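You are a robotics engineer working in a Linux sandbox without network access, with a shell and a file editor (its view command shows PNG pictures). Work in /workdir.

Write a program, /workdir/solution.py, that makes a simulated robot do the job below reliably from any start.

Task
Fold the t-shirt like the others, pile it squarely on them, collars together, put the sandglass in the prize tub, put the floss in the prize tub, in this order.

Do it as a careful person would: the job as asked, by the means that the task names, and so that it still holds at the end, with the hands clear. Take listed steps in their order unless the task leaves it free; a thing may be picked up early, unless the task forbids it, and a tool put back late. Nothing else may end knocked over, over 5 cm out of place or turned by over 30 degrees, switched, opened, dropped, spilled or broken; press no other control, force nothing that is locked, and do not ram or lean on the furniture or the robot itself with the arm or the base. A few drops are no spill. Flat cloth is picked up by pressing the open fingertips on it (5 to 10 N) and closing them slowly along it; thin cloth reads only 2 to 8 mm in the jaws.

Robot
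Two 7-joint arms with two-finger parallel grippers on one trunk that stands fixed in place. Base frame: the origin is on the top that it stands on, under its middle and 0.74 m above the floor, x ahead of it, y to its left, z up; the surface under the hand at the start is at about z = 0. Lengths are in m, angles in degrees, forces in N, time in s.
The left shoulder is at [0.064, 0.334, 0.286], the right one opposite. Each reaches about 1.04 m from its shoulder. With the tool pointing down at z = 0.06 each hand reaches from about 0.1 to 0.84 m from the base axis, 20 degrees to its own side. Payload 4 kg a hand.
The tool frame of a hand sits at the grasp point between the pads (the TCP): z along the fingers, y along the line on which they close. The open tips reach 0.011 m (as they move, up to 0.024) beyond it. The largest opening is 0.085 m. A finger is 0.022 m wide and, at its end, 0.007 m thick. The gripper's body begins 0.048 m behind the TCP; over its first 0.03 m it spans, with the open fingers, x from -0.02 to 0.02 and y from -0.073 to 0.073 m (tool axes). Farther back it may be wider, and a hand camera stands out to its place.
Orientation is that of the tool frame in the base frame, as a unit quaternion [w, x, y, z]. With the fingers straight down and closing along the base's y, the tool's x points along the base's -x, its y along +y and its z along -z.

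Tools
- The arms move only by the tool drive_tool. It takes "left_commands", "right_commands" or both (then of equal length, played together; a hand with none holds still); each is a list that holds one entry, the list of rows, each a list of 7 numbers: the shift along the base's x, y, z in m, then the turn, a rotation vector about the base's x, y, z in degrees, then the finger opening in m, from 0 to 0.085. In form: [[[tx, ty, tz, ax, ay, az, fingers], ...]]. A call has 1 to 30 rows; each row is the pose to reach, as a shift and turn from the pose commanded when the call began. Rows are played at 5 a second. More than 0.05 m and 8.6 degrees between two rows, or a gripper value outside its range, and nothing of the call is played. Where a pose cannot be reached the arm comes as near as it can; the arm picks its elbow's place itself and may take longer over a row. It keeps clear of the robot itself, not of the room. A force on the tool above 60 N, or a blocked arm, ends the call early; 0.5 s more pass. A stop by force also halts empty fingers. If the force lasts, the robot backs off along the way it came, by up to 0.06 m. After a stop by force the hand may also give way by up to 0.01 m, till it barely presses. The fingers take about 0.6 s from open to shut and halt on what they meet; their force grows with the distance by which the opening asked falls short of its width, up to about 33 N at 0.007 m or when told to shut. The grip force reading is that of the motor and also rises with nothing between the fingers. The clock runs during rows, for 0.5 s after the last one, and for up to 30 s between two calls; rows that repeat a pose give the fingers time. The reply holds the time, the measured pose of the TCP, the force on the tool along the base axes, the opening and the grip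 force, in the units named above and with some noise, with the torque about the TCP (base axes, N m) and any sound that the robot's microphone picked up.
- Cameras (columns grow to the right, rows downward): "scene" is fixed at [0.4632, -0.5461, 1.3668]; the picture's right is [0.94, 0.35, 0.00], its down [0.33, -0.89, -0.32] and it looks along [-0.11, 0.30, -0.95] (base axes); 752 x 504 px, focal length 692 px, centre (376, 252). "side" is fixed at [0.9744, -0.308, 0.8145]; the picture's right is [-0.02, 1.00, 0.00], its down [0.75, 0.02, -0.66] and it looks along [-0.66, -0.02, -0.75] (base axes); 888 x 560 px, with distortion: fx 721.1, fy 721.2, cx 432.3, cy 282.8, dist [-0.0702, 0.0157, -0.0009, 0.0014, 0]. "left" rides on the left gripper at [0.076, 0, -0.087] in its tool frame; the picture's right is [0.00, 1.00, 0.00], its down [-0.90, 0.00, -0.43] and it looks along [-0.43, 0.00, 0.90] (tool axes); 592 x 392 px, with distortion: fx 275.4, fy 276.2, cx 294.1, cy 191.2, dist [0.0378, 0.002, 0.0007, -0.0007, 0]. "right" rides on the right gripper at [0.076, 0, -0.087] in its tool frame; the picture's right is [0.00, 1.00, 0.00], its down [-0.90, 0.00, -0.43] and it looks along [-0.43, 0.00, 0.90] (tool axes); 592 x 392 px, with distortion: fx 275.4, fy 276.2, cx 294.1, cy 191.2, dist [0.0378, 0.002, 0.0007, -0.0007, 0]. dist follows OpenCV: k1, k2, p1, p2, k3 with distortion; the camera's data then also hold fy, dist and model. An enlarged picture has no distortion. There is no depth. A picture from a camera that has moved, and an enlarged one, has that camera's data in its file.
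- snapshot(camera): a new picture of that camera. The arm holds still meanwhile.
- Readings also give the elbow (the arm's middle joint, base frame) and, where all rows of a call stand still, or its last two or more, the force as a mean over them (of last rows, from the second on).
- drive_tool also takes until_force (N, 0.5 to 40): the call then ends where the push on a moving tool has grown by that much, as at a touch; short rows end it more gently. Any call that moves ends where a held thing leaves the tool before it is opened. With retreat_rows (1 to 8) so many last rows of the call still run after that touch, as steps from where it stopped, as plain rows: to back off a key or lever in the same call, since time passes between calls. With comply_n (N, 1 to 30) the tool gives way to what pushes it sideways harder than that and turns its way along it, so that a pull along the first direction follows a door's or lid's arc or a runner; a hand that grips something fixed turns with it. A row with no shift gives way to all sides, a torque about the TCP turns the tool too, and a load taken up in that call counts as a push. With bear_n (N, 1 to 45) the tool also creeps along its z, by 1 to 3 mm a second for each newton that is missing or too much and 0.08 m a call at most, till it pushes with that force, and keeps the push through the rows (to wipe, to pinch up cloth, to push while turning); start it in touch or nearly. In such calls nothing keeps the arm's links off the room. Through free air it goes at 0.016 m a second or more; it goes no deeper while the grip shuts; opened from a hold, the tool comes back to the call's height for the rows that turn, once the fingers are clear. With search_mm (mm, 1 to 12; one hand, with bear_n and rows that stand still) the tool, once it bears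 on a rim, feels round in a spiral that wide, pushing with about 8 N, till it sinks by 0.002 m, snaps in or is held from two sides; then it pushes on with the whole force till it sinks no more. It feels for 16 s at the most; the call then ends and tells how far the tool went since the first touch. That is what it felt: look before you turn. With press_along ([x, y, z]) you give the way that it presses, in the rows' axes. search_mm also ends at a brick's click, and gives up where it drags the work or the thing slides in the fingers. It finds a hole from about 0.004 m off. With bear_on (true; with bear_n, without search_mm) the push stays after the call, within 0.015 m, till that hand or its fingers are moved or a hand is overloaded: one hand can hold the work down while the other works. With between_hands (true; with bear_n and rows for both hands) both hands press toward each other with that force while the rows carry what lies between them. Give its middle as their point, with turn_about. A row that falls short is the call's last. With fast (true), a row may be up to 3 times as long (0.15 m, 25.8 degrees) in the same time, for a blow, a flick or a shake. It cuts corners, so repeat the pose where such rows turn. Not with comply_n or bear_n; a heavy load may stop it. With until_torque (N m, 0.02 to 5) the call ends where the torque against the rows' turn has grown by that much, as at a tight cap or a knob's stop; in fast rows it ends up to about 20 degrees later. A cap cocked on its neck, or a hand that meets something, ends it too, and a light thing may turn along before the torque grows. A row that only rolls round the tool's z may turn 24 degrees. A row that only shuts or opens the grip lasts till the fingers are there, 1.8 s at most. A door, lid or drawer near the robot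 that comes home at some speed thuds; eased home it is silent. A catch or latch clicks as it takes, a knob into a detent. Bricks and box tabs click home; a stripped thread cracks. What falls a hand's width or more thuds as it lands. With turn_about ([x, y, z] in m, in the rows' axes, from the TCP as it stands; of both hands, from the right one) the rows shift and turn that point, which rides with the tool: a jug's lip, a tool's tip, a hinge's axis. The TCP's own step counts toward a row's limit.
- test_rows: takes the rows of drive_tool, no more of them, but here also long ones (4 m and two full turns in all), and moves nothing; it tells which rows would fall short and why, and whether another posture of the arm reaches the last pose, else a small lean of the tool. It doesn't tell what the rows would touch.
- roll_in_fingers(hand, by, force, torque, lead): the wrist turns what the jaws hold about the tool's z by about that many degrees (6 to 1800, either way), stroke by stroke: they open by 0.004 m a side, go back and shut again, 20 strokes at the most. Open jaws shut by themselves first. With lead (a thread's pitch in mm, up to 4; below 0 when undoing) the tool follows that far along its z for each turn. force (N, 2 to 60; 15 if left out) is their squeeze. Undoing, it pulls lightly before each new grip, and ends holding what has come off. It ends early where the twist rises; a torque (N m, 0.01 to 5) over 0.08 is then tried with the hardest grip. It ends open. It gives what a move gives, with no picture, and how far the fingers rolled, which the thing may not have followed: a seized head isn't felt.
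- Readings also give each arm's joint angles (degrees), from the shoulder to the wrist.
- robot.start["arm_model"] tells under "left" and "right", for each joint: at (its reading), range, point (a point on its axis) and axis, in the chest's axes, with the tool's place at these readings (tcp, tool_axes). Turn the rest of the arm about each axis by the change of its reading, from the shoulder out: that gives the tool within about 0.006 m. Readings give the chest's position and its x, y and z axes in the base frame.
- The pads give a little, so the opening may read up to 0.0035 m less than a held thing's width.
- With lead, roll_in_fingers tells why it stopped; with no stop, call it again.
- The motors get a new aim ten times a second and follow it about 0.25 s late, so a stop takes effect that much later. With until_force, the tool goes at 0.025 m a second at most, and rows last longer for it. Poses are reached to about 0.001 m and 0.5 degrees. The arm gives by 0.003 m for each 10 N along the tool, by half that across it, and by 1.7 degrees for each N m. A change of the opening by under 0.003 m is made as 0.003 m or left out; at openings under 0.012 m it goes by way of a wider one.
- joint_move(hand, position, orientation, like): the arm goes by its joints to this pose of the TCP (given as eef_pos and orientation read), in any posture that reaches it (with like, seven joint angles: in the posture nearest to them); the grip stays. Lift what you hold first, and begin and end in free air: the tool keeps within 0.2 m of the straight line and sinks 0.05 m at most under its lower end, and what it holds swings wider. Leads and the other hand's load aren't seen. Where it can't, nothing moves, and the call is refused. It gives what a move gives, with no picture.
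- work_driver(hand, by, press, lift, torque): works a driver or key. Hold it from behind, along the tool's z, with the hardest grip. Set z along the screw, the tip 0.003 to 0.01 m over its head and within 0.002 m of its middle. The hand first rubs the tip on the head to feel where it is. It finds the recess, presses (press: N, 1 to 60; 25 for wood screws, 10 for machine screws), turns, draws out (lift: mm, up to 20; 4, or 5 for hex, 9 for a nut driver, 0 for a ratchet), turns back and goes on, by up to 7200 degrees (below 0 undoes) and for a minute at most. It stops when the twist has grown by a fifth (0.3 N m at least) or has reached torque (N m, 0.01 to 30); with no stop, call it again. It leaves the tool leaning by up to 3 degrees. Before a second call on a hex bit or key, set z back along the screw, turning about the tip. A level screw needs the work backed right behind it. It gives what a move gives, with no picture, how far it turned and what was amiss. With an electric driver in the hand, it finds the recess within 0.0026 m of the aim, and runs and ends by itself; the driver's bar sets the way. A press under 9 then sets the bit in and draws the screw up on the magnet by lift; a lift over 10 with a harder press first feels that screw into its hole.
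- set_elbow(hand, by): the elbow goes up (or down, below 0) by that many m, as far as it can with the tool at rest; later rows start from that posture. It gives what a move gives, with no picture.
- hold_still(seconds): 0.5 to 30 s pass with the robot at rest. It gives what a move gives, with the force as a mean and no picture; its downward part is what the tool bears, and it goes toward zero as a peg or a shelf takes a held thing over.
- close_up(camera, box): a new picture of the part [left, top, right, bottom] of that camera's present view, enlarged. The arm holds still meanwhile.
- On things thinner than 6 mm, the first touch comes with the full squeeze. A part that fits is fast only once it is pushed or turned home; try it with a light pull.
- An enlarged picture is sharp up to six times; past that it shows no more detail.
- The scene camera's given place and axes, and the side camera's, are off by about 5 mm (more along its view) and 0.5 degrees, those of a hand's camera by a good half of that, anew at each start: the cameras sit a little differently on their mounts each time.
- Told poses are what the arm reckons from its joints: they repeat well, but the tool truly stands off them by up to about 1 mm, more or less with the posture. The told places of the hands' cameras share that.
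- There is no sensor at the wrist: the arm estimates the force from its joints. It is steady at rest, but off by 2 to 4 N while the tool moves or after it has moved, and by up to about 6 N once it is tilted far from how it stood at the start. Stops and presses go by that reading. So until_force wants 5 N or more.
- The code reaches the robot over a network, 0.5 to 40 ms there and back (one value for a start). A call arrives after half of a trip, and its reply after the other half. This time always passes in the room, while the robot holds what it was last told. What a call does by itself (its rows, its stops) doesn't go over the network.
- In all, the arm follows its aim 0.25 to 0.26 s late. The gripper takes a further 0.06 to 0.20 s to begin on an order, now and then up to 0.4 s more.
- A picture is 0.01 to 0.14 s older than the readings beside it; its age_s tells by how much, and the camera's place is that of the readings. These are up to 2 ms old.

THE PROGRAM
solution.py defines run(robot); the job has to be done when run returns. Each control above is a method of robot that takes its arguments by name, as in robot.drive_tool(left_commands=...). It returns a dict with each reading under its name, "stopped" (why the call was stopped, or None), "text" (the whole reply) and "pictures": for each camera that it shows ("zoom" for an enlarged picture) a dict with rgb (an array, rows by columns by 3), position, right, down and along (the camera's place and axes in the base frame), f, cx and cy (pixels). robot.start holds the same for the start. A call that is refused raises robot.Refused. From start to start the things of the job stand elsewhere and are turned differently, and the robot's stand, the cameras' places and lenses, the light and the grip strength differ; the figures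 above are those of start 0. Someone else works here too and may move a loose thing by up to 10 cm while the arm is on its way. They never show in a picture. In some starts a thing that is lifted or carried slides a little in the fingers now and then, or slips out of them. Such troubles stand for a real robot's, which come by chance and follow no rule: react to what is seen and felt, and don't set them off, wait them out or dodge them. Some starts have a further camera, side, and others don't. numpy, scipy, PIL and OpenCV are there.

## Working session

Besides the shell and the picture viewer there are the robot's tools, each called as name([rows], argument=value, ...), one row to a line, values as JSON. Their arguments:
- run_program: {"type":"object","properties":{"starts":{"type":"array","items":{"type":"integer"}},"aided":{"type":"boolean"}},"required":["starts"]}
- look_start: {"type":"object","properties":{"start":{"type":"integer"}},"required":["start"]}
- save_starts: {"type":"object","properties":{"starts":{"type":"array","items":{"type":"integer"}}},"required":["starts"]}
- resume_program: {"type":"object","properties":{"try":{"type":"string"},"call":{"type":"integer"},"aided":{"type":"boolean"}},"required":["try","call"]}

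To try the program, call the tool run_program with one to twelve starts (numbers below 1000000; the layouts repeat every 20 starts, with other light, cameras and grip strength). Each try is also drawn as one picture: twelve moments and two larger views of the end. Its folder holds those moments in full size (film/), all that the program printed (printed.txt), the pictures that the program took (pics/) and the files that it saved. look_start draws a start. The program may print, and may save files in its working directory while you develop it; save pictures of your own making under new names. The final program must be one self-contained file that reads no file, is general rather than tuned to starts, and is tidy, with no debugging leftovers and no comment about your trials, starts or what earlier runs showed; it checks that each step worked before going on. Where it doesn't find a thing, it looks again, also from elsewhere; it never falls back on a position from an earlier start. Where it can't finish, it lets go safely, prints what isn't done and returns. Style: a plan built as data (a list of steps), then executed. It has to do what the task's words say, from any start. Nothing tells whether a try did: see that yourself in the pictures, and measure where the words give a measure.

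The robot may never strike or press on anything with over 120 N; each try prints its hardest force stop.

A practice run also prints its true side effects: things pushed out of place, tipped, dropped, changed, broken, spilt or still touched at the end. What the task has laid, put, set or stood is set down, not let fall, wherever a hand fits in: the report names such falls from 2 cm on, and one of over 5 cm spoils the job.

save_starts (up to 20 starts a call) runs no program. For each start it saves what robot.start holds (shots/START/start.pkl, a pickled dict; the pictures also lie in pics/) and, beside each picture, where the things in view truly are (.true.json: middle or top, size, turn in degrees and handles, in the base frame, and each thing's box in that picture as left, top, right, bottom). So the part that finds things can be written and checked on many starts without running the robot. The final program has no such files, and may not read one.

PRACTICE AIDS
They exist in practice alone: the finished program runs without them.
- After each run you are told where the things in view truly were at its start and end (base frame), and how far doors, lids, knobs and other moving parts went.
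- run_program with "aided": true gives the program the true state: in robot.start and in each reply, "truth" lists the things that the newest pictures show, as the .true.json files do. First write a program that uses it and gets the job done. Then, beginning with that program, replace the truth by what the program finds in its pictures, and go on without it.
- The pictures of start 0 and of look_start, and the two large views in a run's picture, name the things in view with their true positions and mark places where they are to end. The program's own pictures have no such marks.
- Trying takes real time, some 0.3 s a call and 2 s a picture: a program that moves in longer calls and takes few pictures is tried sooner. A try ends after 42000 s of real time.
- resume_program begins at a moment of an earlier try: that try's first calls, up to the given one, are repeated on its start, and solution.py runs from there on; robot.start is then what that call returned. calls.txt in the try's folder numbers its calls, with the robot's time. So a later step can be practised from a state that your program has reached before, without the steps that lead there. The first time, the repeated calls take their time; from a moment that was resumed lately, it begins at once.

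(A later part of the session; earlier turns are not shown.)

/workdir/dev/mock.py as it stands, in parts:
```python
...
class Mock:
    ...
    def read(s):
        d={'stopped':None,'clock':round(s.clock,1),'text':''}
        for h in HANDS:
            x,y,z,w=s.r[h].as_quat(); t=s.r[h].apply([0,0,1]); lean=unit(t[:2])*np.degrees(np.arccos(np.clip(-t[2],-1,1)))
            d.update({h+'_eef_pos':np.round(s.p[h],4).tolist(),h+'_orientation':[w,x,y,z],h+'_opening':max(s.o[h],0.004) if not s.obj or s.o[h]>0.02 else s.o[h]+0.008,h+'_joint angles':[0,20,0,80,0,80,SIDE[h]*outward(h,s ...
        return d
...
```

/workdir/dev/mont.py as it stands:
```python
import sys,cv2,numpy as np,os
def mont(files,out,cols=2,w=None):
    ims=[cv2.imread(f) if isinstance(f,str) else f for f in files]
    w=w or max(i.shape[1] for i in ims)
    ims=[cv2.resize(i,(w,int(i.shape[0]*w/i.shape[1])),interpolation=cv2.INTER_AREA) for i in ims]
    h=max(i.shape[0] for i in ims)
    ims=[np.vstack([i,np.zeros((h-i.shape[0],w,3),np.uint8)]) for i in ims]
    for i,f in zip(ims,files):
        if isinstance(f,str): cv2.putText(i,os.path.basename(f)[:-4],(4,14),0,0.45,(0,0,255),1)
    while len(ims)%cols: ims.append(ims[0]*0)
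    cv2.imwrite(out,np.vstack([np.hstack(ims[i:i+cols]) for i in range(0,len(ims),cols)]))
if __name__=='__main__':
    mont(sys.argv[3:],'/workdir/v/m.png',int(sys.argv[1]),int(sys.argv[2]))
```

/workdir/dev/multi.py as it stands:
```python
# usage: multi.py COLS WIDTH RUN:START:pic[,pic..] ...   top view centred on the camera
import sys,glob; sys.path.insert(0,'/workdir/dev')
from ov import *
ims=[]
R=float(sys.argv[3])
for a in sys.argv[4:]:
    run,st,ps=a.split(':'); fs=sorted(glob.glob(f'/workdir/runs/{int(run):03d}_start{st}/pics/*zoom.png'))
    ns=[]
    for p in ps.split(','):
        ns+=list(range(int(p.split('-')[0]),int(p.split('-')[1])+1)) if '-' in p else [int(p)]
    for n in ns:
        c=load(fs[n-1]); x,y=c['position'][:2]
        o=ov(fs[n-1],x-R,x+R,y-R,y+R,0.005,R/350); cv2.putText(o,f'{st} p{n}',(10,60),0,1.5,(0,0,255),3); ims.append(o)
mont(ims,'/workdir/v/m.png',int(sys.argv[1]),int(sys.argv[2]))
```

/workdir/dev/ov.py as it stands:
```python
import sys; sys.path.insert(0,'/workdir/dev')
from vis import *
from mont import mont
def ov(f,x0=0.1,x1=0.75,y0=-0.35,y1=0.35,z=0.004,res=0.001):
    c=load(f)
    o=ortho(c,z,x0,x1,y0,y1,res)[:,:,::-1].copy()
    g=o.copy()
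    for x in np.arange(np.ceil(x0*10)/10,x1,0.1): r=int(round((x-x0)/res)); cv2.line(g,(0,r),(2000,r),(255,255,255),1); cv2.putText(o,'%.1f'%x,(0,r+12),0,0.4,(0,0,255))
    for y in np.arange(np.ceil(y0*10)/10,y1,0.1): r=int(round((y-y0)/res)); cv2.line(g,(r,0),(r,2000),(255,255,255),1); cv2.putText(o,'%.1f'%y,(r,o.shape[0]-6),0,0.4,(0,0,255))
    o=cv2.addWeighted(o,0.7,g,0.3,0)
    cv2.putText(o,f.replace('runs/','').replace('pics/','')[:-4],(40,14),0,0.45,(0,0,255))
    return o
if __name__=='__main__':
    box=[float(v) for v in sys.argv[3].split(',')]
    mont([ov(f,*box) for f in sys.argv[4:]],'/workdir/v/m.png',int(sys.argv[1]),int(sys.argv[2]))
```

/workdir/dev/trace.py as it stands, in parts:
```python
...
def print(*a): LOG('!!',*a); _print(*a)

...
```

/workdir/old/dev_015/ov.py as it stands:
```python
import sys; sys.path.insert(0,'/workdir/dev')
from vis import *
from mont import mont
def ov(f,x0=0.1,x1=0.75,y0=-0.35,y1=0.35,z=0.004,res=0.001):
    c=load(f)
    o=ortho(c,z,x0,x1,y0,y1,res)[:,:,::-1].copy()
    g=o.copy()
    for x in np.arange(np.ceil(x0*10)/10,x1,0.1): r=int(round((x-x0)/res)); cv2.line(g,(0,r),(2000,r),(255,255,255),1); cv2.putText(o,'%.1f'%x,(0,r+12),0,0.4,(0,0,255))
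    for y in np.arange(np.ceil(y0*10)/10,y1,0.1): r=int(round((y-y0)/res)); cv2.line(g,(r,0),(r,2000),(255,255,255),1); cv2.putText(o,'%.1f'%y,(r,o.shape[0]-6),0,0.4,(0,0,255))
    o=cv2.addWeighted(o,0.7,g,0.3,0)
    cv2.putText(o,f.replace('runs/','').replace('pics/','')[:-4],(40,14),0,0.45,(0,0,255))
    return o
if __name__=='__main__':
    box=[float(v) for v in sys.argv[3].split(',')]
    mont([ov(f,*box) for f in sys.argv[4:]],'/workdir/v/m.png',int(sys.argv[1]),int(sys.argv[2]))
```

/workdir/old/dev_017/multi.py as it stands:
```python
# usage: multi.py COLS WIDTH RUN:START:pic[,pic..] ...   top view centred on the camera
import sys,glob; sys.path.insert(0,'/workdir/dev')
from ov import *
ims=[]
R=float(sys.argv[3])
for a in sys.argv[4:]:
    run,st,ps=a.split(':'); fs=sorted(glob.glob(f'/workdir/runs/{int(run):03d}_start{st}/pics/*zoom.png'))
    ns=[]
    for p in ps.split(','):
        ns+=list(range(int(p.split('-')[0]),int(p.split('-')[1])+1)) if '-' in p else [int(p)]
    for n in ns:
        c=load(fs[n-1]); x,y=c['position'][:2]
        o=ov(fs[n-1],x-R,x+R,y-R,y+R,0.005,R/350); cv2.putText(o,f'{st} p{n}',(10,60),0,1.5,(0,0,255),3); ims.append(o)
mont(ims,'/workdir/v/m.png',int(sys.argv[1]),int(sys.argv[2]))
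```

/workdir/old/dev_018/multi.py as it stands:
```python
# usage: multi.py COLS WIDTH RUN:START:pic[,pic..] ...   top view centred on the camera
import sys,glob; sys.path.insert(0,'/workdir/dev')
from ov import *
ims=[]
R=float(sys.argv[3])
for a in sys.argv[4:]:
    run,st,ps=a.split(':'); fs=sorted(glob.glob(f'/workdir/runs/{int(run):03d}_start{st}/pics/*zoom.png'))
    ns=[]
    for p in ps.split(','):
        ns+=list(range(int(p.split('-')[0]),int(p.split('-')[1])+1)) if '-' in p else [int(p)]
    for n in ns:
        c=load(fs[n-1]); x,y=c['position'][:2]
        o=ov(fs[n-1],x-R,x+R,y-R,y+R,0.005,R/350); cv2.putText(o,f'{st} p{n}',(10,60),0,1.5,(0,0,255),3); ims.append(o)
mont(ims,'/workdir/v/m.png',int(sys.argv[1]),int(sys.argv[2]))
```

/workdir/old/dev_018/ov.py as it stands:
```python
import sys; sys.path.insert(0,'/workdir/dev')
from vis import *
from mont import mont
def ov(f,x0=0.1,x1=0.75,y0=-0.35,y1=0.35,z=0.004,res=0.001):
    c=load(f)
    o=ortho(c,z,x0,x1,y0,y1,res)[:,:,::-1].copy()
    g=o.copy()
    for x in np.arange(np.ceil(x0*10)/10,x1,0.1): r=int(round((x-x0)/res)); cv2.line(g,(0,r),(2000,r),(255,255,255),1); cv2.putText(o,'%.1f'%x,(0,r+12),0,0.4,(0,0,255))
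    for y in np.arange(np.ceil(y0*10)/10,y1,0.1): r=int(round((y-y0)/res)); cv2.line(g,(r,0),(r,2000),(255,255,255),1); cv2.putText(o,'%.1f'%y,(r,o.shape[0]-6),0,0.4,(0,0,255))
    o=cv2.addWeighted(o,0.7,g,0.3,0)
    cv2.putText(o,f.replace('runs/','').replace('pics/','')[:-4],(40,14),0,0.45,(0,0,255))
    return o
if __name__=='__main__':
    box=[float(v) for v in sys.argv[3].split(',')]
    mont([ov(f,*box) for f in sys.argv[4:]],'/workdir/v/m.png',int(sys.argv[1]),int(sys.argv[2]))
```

View /workdir/v/m.png

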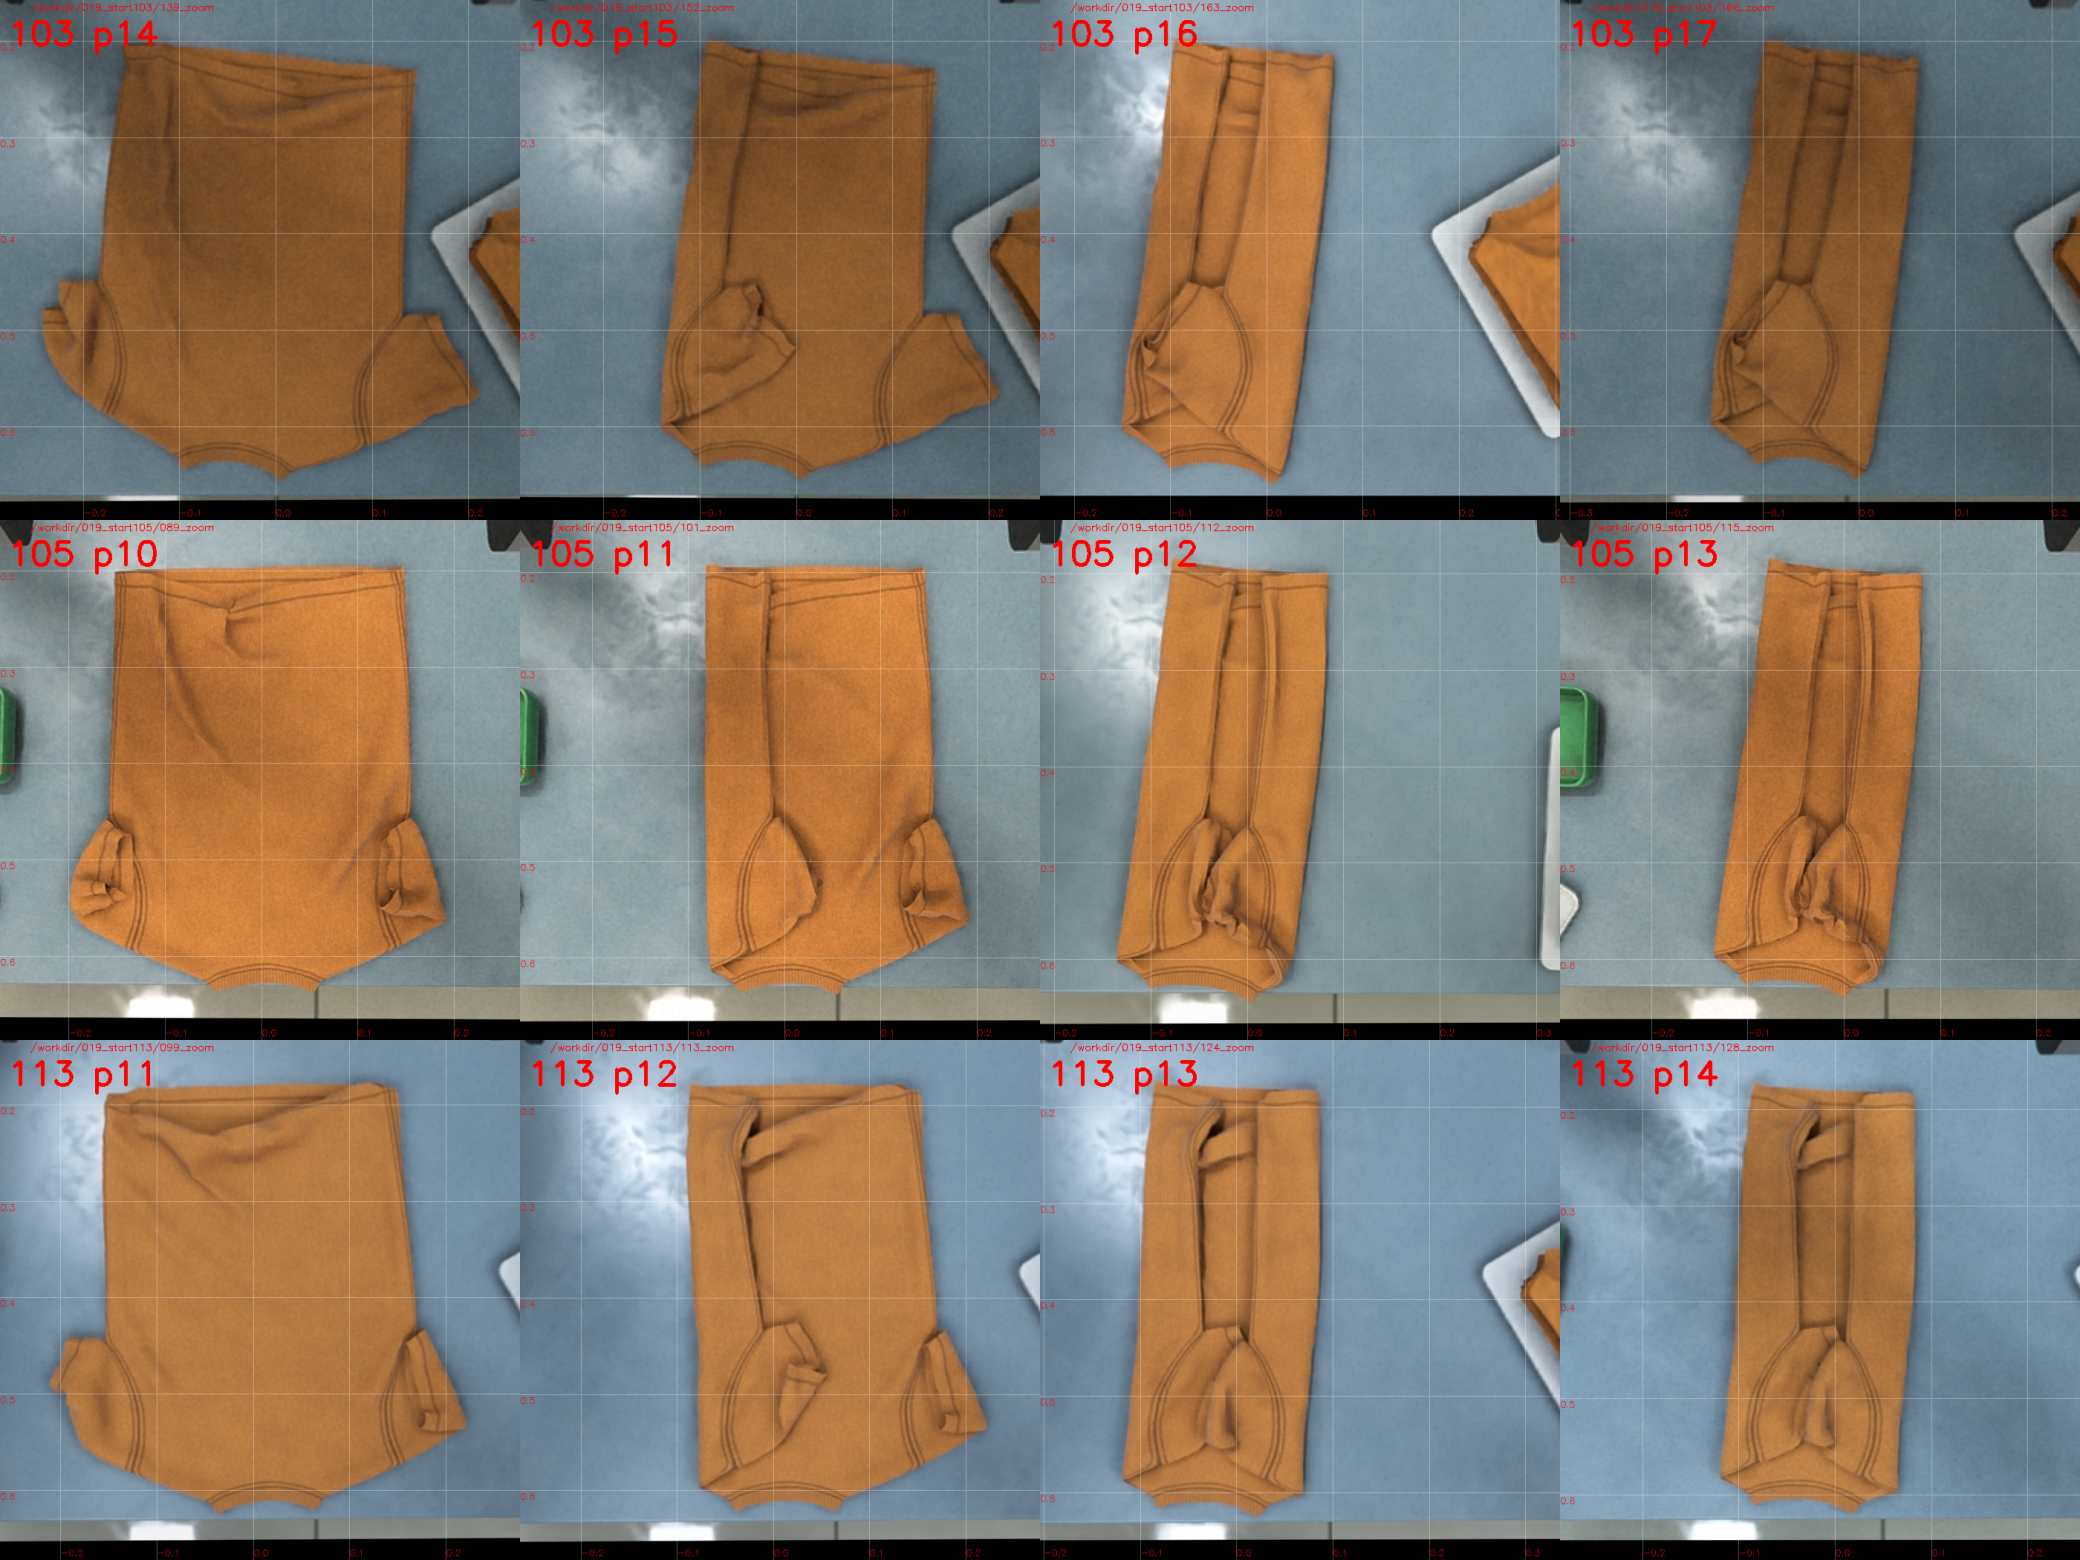

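```bash
cd /workdir && awk '/pic 13 /{f=1} /pic 14 /{f=0} f' runs/019_start100/log.txt | cut -c1-400 | head -40; grep -c take_off runs/018_*/log.txt; cat dev/mock.py | head -120
```

```text
  pic 13 right [ 0.392 -0.038  0.628]
  <match (([0.426, -0.2], 100.72), 1.0, 0.0)
  state cover 1.000 stray 0.000 hem 0.006 flat True up False True
>> try hem
>> lay_by_hem ['Cloth', ([0.426, -0.2], 100.72)]
  laying [ 0.423 -0.171] 101 -> [0.241 0.   ] 0 0.0 {'left': ([-0.0, 0.139], 91), 'right': ([0.0, -0.139], 91)}
  UNREACH left hand would fall short: row 7, 8 (row 7: the arm would meet the other arm; short by 0.058 m and 6.0 degrees; another posture of the arm reaches the last pose)
  <ready_for False real 4566 clk 210.6 None ('l', [0.2893, -0.2178, 0.1594], [0.7, -0.7, -0.2], 0.038, [65, 50, -6, 57, 6, 79, -83]) ('r', [0.5644, -0.1649, 0.1598], [-0.6, 0.2, 0.1], 0.0376, [17, 37, 3, 82, -8, 61, 2]) 
  laying [ 0.423 -0.171] 101 -> [0.241 0.013] -5 0.0 {'left': ([-0.0, 0.139], 91), 'right': ([0.0, -0.139], 91)}
  UNREACH left hand would fall short: row 7, 8 (row 7: the arm would meet the other arm; short by 0.076 m and 8.0 degrees; another posture of the arm reaches the last pose)
  <ready_for False real 4569 clk 211.6 None ('l', [0.2917, -0.2184, 0.1605], [0.9, -1.2, -1.0], 0.038, [65, 50, -6, 56, 6, 79, -82]) ('r', [0.5638, -0.1658, 0.1599], [0.0, 0.4, 0.4], 0.0376, [17, 37, 3, 82, -8, 61, 2]) 
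  laying [ 0.423 -0.171] 101 -> [ 0.241 -0.013] 5 0.0 {'left': ([-0.0, 0.139], 91), 'right': ([0.0, -0.139], 91)}
  UNREACH left hand would fall short: row 7, 8 (row 7: the arm would meet the other arm; short by 0.059 m and 5.0 degrees; another posture of the arm reaches the last pose)
  <ready_for False real 4570 clk 212.6 None ('l', [0.2898, -0.2185, 0.1603], [1.3, -0.6, -1.1], 0.038, [65, 50, -6, 57, 6, 79, -82]) ('r', [0.5637, -0.1658, 0.1598], [-0.1, 0.4, 0.3], 0.0376, [17, 37, 3, 82, -8, 61, 2]) 
  laying [ 0.423 -0.171] 101 -> [0.226 0.01 ] -10 0.0 {'left': ([-0.0, 0.139], 91), 'right': ([0.0, -0.139], 91)}
  UNREACH left hand would fall short: row 7 (row 7: the arm would meet the other arm; short by 0.06 m and 6.0 degrees; another posture of the arm reaches the last pose)
  <ready_for False real 4572 clk 213.6 None ('l', [0.2909, -0.2184, 0.1596], [1.0, -0.5, -1.3], 0.038, [65, 50, -6, 57, 6, 79, -82]) ('r', [0.5642, -0.1648, 0.161], [0.5, 0.8, -1.3], 0.0376, [17, 37, 3, 82, -8, 61, 2]) 
  laying [ 0.423 -0.171] 101 -> [ 0.42  -0.184] 100 0.08 {'right': ([0.0, 0.139], 91), 'left': ([0.0, -0.139], 91)}
  travel right hand would fall short: row 2 (row 2: the arm would meet the other arm; short by 0.083 m and 0.0 degrees; no clear posture reaches the last pose from here; it does with the tool turned by [29.0, 6.0, 0.0] degrees about the base axes)
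>> repose ['left', [0.562, -0.166, 0.16, 191.739, 8.858, 0.993, 0.038]]
  <repose None real 4572 clk 213.6 None ('l', [0.2909, -0.2184, 0.1596], [1.0, -0.5, -1.3], 0.038, [65, 50, -6, 57, 6, 79, -82]) ('r', [0.5642, -0.1648, 0.161], [0.5, 0.8, -1.3], 0.0376, [17, 37, 3, 82, -8, 61, 2]) 
>> repose ['right', [0.29, -0.218, 0.16, 191.739, -1.017, 4.895, 0.038]]
  <repose None real 4572 clk 213.6 None ('l', [0.2909, -0.2184, 0.1596], [1.0, -0.5, -1.3], 0.038, [65, 50, -6, 57, 6, 79, -82]) ('r', [0.5642, -0.1648, 0.161], [0.5, 0.8, -1.3], 0.0376, [17, 37, 3, 82, -8, 61, 2]) 
  travel right hand would fall short: row 2 (row 2: the arm would meet the other arm; short by 0.083 m and 0.0 degrees; no clear posture reaches the last pose from here; it does with the tool turned by [29.0, 6.0, 0.0] degrees about the base axes)
  <ready_for False real 4573 clk 213.6 None ('l', [0.2909, -0.2184, 0.1596], [1.0, -0.5, -1.3], 0.038, [65, 50, -6, 57, 6, 79, -82]) ('r', [0.5642, -0.1648, 0.161], [0.5, 0.8, -1.3], 0.0376, [17, 37, 3, 82, -8, 61, 2]) 
  laying [ 0.423 -0.171] -79 -> [ 0.37  -0.184] 80 0.08 {'right': ([0.0, -0.139], 271), 'left': ([-0.0, 0.139], 91)}
  SHORT stopped in row 4 (left hand): the arm was blocked (arm near the other arm); the commanded pose is now the measured one ['left hand out of reach, approached as far as the arm can: row 4 (row 4: the arm would meet the other arm; short by 0.012 m and 8.0 degrees)', 'right hand out of reach, approached as far as the arm can: row 4 (row 4: the arm would meet the other arm; short by 0.008 m and 
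  elbow left [76.7, 54.6, 41.2, 55.1, -28.4, 80.9, 3.1] 218.9 -> [76.7, 54.6, 41.2, 55.1, -28.4, 81.0, 3.1] 219.7
>> repose ['left', [0.562, -0.166, 0.16, 11.739, 8.858, 0.993, 0.038]]
  <repose None real 4579 clk 219.7 None ('l', [0.3799, -0.2007, 0.16], [2.5, 0.1, -2.7], 0.038, [77, 55, 41, 55, -28, 81, 3]) ('r', [0.4734, -0.1827, 0.1602], [0.5, 0.6, -0.7], 0.0376, [-2, 29, -26, 101, 9, 52, -14]) 
>> repose ['right', [0.29, -0.218, 0.16, 191.739, -1.017, 4.895, 0.038]]
  <repose None real 4579 clk 219.7 None ('l', [0.3799, -0.2007, 0.16], [2.5, 0.1, -2.7], 0.038, [77, 55, 41, 55, -28, 81, 3]) ('r', [0.4734, -0.1827, 0.1602], [0.5, 0.6, -0.7], 0.0376, [-2, 29, -26, 101, 9, 52, -14]) 
  travel left hand would fall short: row 1 (row 1: the arm would meet the other arm; short by 0.014 m and 9.0 degrees; no clear posture reaches the last pose from here; it does with the tool turned by [-15.0, -3.0, -2.0] degrees about the base axes) right hand would fall short: row 1 (row 1: the arm would meet the other arm; short by 0.0
  <ready_for False real 4579 clk 219.7 None ('l', [0.3799, -0.2007, 0.16], [2.5, 0.1, -2.7], 0.038, [77, 55, 41, 55, -28, 81, 3]) ('r', [0.4734, -0.1827, 0.1602], [0.5, 0.6, -0.7], 0.0376, [-2, 29, -26, 101, 9, 52, -14]) 
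  laying [ 0.423 -0.171] 101 -> [0.39  0.154] 260 0.08 {'right': ([0.0, 0.139], 91), 'left': ([0.0, -0.139], -89)}
  travel left hand would fall short: row 1 (row 1: the arm would meet the other arm; short by 0.014 m and 9.0 degrees; no clear posture reaches the last pose from here; it does with the tool turned by [-15.0, -3.0, -2.0] degrees about the base axes) right hand would fall short: row 1 (row 1: the arm would meet the other arm; short by 0.0
  elbow left [76.7, 54.6, 41.2, 55.1, -28.4, 81.0, 3.1] 219.7 -> [76.7, 54.6, 41.2, 55.1, -28.4, 81.0, 3.1] 220.7
>> repose ['left', [0.562, -0.166, 0.16, 11.739, 8.858, 0.993, 0.038]]
  <repose None real 4581 clk 220.7 None ('l', [0.3799, -0.2007, 0.16], [2.6, 0.1, -2.8], 0.038, [77, 55, 41, 55, -28, 81, 3]) ('r', [0.4734, -0.1827, 0.1601], [0.4, 0.5, -0.6], 0.0376, [-2, 29, -26, 101, 9, 52, -14]) 
>> repose ['right', [0.29, -0.218, 0.16, 191.739, -1.017, 4.895, 0.038]]
runs/018_start80/log.txt:0
runs/018_start81/log.txt:0
runs/018_start82/log.txt:0
runs/018_start83/log.txt:0
runs/018_start84/log.txt:0
runs/018_start85/log.txt:0
runs/018_start86/log.txt:0
runs/018_start89/log.txt:0
runs/018_start90/log.txt:1
runs/018_start93/log.txt:0
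runs/018_start97/log.txt:0
runs/018_start99/log.txt:0
import sys,os,json,pickle,glob,time
sys.path.insert(0,'/workdir'); sys.path.insert(0,'/workdir/dev')
os.makedirs('/tmp/900_start0',exist_ok=True); os.chdir('/tmp/900_start0')
import numpy as np,cv2
from scipy.spatial.transform import Rotation as R
import solution as S
from solution import *
from mont import mont
class Mock:
    class Refused(Exception): pass
    def __init__(s,n):
        s.T={t['name']:t for t in json.load(open(f'/workdir/runs/007_start{n}/truth1.json')) if 'centre' in t}
        s.edge={20:.679,21:.724,22:.726,23:.678,25:.632,27:.673,30:.731,32:.633,33:.747,34:.731,37:.73,39:.73}[n]
        s.p={'left':np.array([0.456,-0.058,0.37]),'right':np.array([0.43,-0.6,0.28])}; s.r={h:R.from_quat([0,1,0,0]) for h in HANDS}; s.o={h:0.085 for h in HANDS}
        s.c=np.array(s.T['orange t-shirt']['centre'][:2])+0.1*toward(np.arange(0,360,30))*np.array([1.3]+[1]*11)[:,None]; s.tooth=None; s.clock=0; s.worst=[]; s.obj=False
        s.start=s.read()
    def read(s):
        d={'stopped':None,'clock':round(s.clock,1),'text':''}
        for h in HANDS:
            x,y,z,w=s.r[h].as_quat(); t=s.r[h].apply([0,0,1]); lean=unit(t[:2])*np.degrees(np.arccos(np.clip(-t[2],-1,1)))
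            d.update({h+'_eef_pos':np.round(s.p[h],4).tolist(),h+'_orientation':[w,x,y,z],h+'_opening':max(s.o[h],0.004) if not s.obj or s.o[h]>0.02 else s.o[h]+0.008,h+'_joint angles':[0,20,0,80,0,80,SIDE[h]*outward(h,s.p[h])],h+'_elbow':skeleton(h,s.p[h],lean)[0].tolist()})
        return d
    def drive_tool(s,left_commands=None,right_commands=None,fast=False,**k):
        for h,c in (('left',left_commands),('right',right_commands)):
            if c is None: continue
            rows=np.array(c[0]); assert len(rows)<=30 and np.isfinite(rows).all(), rows
            prev=np.zeros(7)
            for row in rows:
                assert norm(row[:3]-prev[:3])<=(0.15 if fast else 0.05),row
                assert np.degrees((R.from_rotvec(row[3:6],degrees=True)*R.from_rotvec(prev[3:6],degrees=True).inv()).magnitude())<=(25.8 if fast else 8.6)
                assert 0<=row[6]<=0.085; prev=row
                t=(R.from_rotvec(row[3:6],degrees=True)*s.r[h]).apply([0,0,1]); lean=unit(t[:2])*np.degrees(np.arccos(np.clip(-t[2],-1,1)))
                s.worst.append((round(float(strain(h,s.p[h]+row[:3],lean)),3),h,np.round(s.p[h]+row[:3],2).tolist(),round(float(norm(lean))),s.stage))
            s.p[h]=s.p[h]+rows[-1,:3]; s.r[h]=R.from_rotvec(rows[-1,3:6],degrees=True)*s.r[h]; s.o[h]=rows[-1,6]; n=len(rows)
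        s.clock+=0.2*n+0.5
        d=s.read()
        if k.get('until_force') and not s.obj and s.p['left'][2]<0.05:
            s.p['left'][2]=0.076; d=s.read(); d['stopped']='force'
        return d
    stage=''
    def test_rows(s,left_commands=None,right_commands=None):
        for c in (left_commands,right_commands):
            if c is not None: assert len(c[0])<=30 and np.isfinite(np.array(c[0])).all()
        return {'text':'every row is in reach'}
    def layers(s):
        def box(t,k=1): return Frame(np.array(t['centre'][:2]),t['yaw']).world(rectangle(-t['size'][0]/2,t['size'][0]/2,-t['size'][1]/2,t['size'][1]/2)*k)
        T=s.T; p=T['folded orange t-shirt']; F=Frame(np.array(p['centre'][:2]),p['yaw']-90)
        L=[(rectangle(0,s.edge,-0.7,0.7),0,(130,150,160)),(box(p),0.052,(180,115,55)),(F.world(rectangle(0,0.08,-0.034,0.034)),0.052,(230,230,230)),(box(T['prize tub']),0.037,(80,150,95)),
           (np.array(T['sandglass']['centre'][:2])+0.0135*toward(np.arange(0,360,20)),0.076,(135,103,180)),(box(T['floss']),0.048,(65,120,190))]
        if s.c is not None: L.append((s.c,0.005,(180,115,55)))
        if s.tooth is not None: L.append((s.tooth,0.005,(230,230,230)))
        return L
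    def close_up(s,camera,box):
        r=s.r[camera]; k=592/(box[2]-box[0])
        c=dict(position=s.p[camera]+r.apply(CAMERA_ON_TOOL),right=r.apply([0,1,0]),down=r.apply([-.903,0,-.429]),along=r.apply([-.429,0,.903]),f=275.4*k,cx=(294-box[0])*k,cy=(191-box[1])*k)
        im=np.full((int((box[3]-box[1])*k),592,3),(150,148,135),np.uint8)
        from vis import project
        for poly,z,col in s.layers():
            uv=project(c,at(outline_points(poly,0.02) if z==0 else poly,z)); uv=uv[np.isfinite(uv).all(1)]
            if len(uv)>2: cv2.fillPoly(im,[np.clip(uv*16,-1e6,1e6).astype(np.int32)],col,cv2.LINE_AA,4)
        c['rgb']=im; return {'pictures':{'zoom':c}}
def go(n,face):
    m=Mock(n); shots=[]
    def draw(tag,job,pts=()):
        im=np.full(MAP_SHAPE+(3,),90,np.uint8)
        for poly,z,col in m.layers(): cv2.fillPoly(im,[to_cell(poly)[:,::-1].astype(np.int32)],col[::-1])
        for h in HANDS:
            cv2.circle(im,tuple(to_cell(SHOULDER[h])[::-1].astype(int).tolist()),46,(255,255,255),-1)
        for h,p in dict(pts).items(): cv2.putText(im,h[0].upper(),tuple(to_cell(p)[::-1].astype(int).tolist()),0,2,(0,0,255),4)
        cv2.putText(im,f'{n} {tag}',(200,60),0,2,(0,0,0),4); shots.append(im[:800,150:1400])
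    lay=Job.lay; fo=Job.fold_over; cnt=[0]; pit=Job.touch_down; pu=Job.check_pile; gr=Job.grasp
    def lay2(self,cloth,options,depth):
        m.stage='lay%d'%cnt[0]; got=[]
        la=Sling.laying
        def la2(sl,centre,target,depth,spare=0.0,z=ON_CLOTH): got.append((sl,target)); return la(sl,centre,target,depth,spare,z)
        Sling.laying=la2
        try: r=lay(self,cloth,options,depth)
        finally: Sling.laying=la
        sl,target=got[-1]; m.tooth=None; r=dict(zip(sl.offset,r))
        if depth>0.48: m.c=target.world([(-0.015,0),(0.3,0.08),(0.44,0.07),(0.47,0),(0.3,-0.08)])
        elif depth==0.33 and cnt[0]==1:
            T=LAID_ASKEW; a,b=T[0]*0+(0.292,-0.243),np.array((0,0.158))
            mid=(a+b)/2; F=Frame(mid,heading(b-a)-90); L=F.local(T)
            if L.mean(0)[0]<0: L=-L
            m.c=target.world(L)
        elif depth==0.33: m.c=target.world((LAID_BY_SLEEVES-(0.292,0))*(-1,1))
        else:
            F=target.ahead(-BITE); m.c=F.world(SHIRT); m.F=F
            if face and not flips: m.tooth=F.world(rectangle(0.17,0.27,-.04,.04)); flips.append(1)
        cnt[0]+=1; draw('lay',self,r); return list(r.values())
    flips=[]
    keep=[]
    def fo2(self,*a):
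        m.stage='fold'; fo(self,*a); done.append(1); m.c=m.F.world([folded(SHIRT,(-1,)),folded(SHIRT,(-1,1)),PACKET+(0.215,0)][len(done)-1])
        if len(done)==3: m.stage='pile'
    done=[]
    def pu2(self): m.c=m.tooth=None; pu(self); m.obj=True; m.stage='prize'
    def gr2(self,name,hand): m.name=name; return gr(self,name,hand)
    def td(self,hand,z,step):
        if self.arms.laden[hand]: m.T[m.name]['centre'][:2]=m.p[hand][:2]
        return pit(self,hand,z,step)
    Job.lay,Job.fold_over,Job.check_pile,Job.touch_down,Job.grasp=lay2,fo2,pu2,td,gr2
    t=time.time()
    try: S.run(m)
    finally: Job.lay,Job.fold_over,Job.check_pile,Job.touch_down,Job.grasp=lay,fo,pu,pit,gr
    w={}
    for x in sorted(m.worst): w[x[-1]]=x[:-1]
    print(n,'clock',round(m.clock),'cpu',round(time.time()-t),'lays',cnt[0],{k:v for k,v in w.items() if v[0]>0.02},'lean',max(x[3] for x in m.worst),'effort',round(float(effort(m.F,FOLD_STATIONS)),3))
    return (shots+[shots[0]*0]*7)[:7]
if __name__=='__main__':
    open('log.txt','w'); ims=[]
    for k,n in enumerate(map(int,sys.argv[1:])): ims+=go(n,k%2)
    mont(ims,'/workdir/v/m.png',7,270)
```

```bash
cd /workdir && python3 - <<'E'
import re,glob
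for d in sorted(glob.glob('runs/019_*')):
    L=open(d+'/log.txt').read().split('\n'); pic=0; out=[]
    for i,l in enumerate(L):
        if l.startswith('  pic'): pic=int(l.split()[1])
        if l.startswith('  state'): up=l.split()[10]; cov=l.split()[2]
        if l.startswith('>> lay_by_hem'): ang=float(re.findall(r'-?[\d.]+',l)[-1]); hem=True
        if l.startswith('>> lay_by_c') or l.startswith('>> lay_by_t'): hem=False
        if l.startswith('  laying'): last=l
        if l.startswith('>> pinch') and hem:
            a=float(re.search(r'\] (-?\d+) ->',last).group(1)); t=re.search(r'-> \[.*?\] (-?\d+) ([\d.]+)',last).groups()
            out.append(f"p{pic} cov{cov} up={up} ang{ang:.0f} {'FLIP' if abs((a-ang+180)%360-180)>90 else 'same'} ->{t}"); hem=False
    print(d[-3:],' | '.join(out))
E
python3 dev/multi.py 5 440 0.3 19:100:12,14 19:101:7 19:102:7 19:103:10 19:104:7 19:105:7 19:106:7 19:107:7 19:110:8,9 19:113:7 19:117:7 19:119:7
```

```text
100 p12 cov0.823 up=False ang-179 same ->('100', '0.08') | p14 cov0.880 up=False ang-172 same ->('100', '0.08') | p15 cov1.000 up=False ang101 same ->('0', '0.0')
101 p7 cov0.717 up=False ang166 same ->('260', '0.08') | p8 cov1.000 up=True ang-100 FLIP ->('5', '0.0')
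102 p7 cov0.756 up=False ang-174 same ->('100', '0.08') | p8 cov0.999 up=True ang100 FLIP ->('-5', '0.0')
103 p10 cov0.774 up=False ang-163 FLIP ->('80', '0.08') | p12 cov0.989 up=True ang77 FLIP ->('-5', '0.0')
104 p7 cov0.742 up=False ang-177 FLIP ->('80', '0.08') | p9 cov0.968 up=True ang79 FLIP ->('-15', '0.0')
105 p7 cov0.779 up=False ang178 FLIP ->('-80', '0.08') | p8 cov0.989 up=False ang-80 same ->('0', '0.0')
106 p7 cov0.785 up=False ang177 same ->('100', '0.08') | p8 cov0.992 up=True ang101 FLIP ->('-5', '0.0')
107 p7 cov0.791 up=False ang179 FLIP ->('-80', '0.08') | p9 cov0.988 up=False ang-81 same ->('15', '0.0')
110 p8 cov0.811 up=False ang-177 same ->('260', '0.08') | p9 cov0.820 up=False ang163 same ->('100', '0.08') | p10 cov0.990 up=False ang101 same ->('-5', '0.0')
113 p7 cov0.735 up=False ang178 FLIP ->('80', '0.08') | p9 cov0.949 up=False ang79 same ->('0', '0.0')
117 p7 cov0.789 up=False ang-177 same ->('100', '0.08') | p8 cov1.000 up=True ang99 FLIP ->('15', '0.0')
119 p7 cov0.890 up=True ang-175 FLIP ->('15', '0.0')
```

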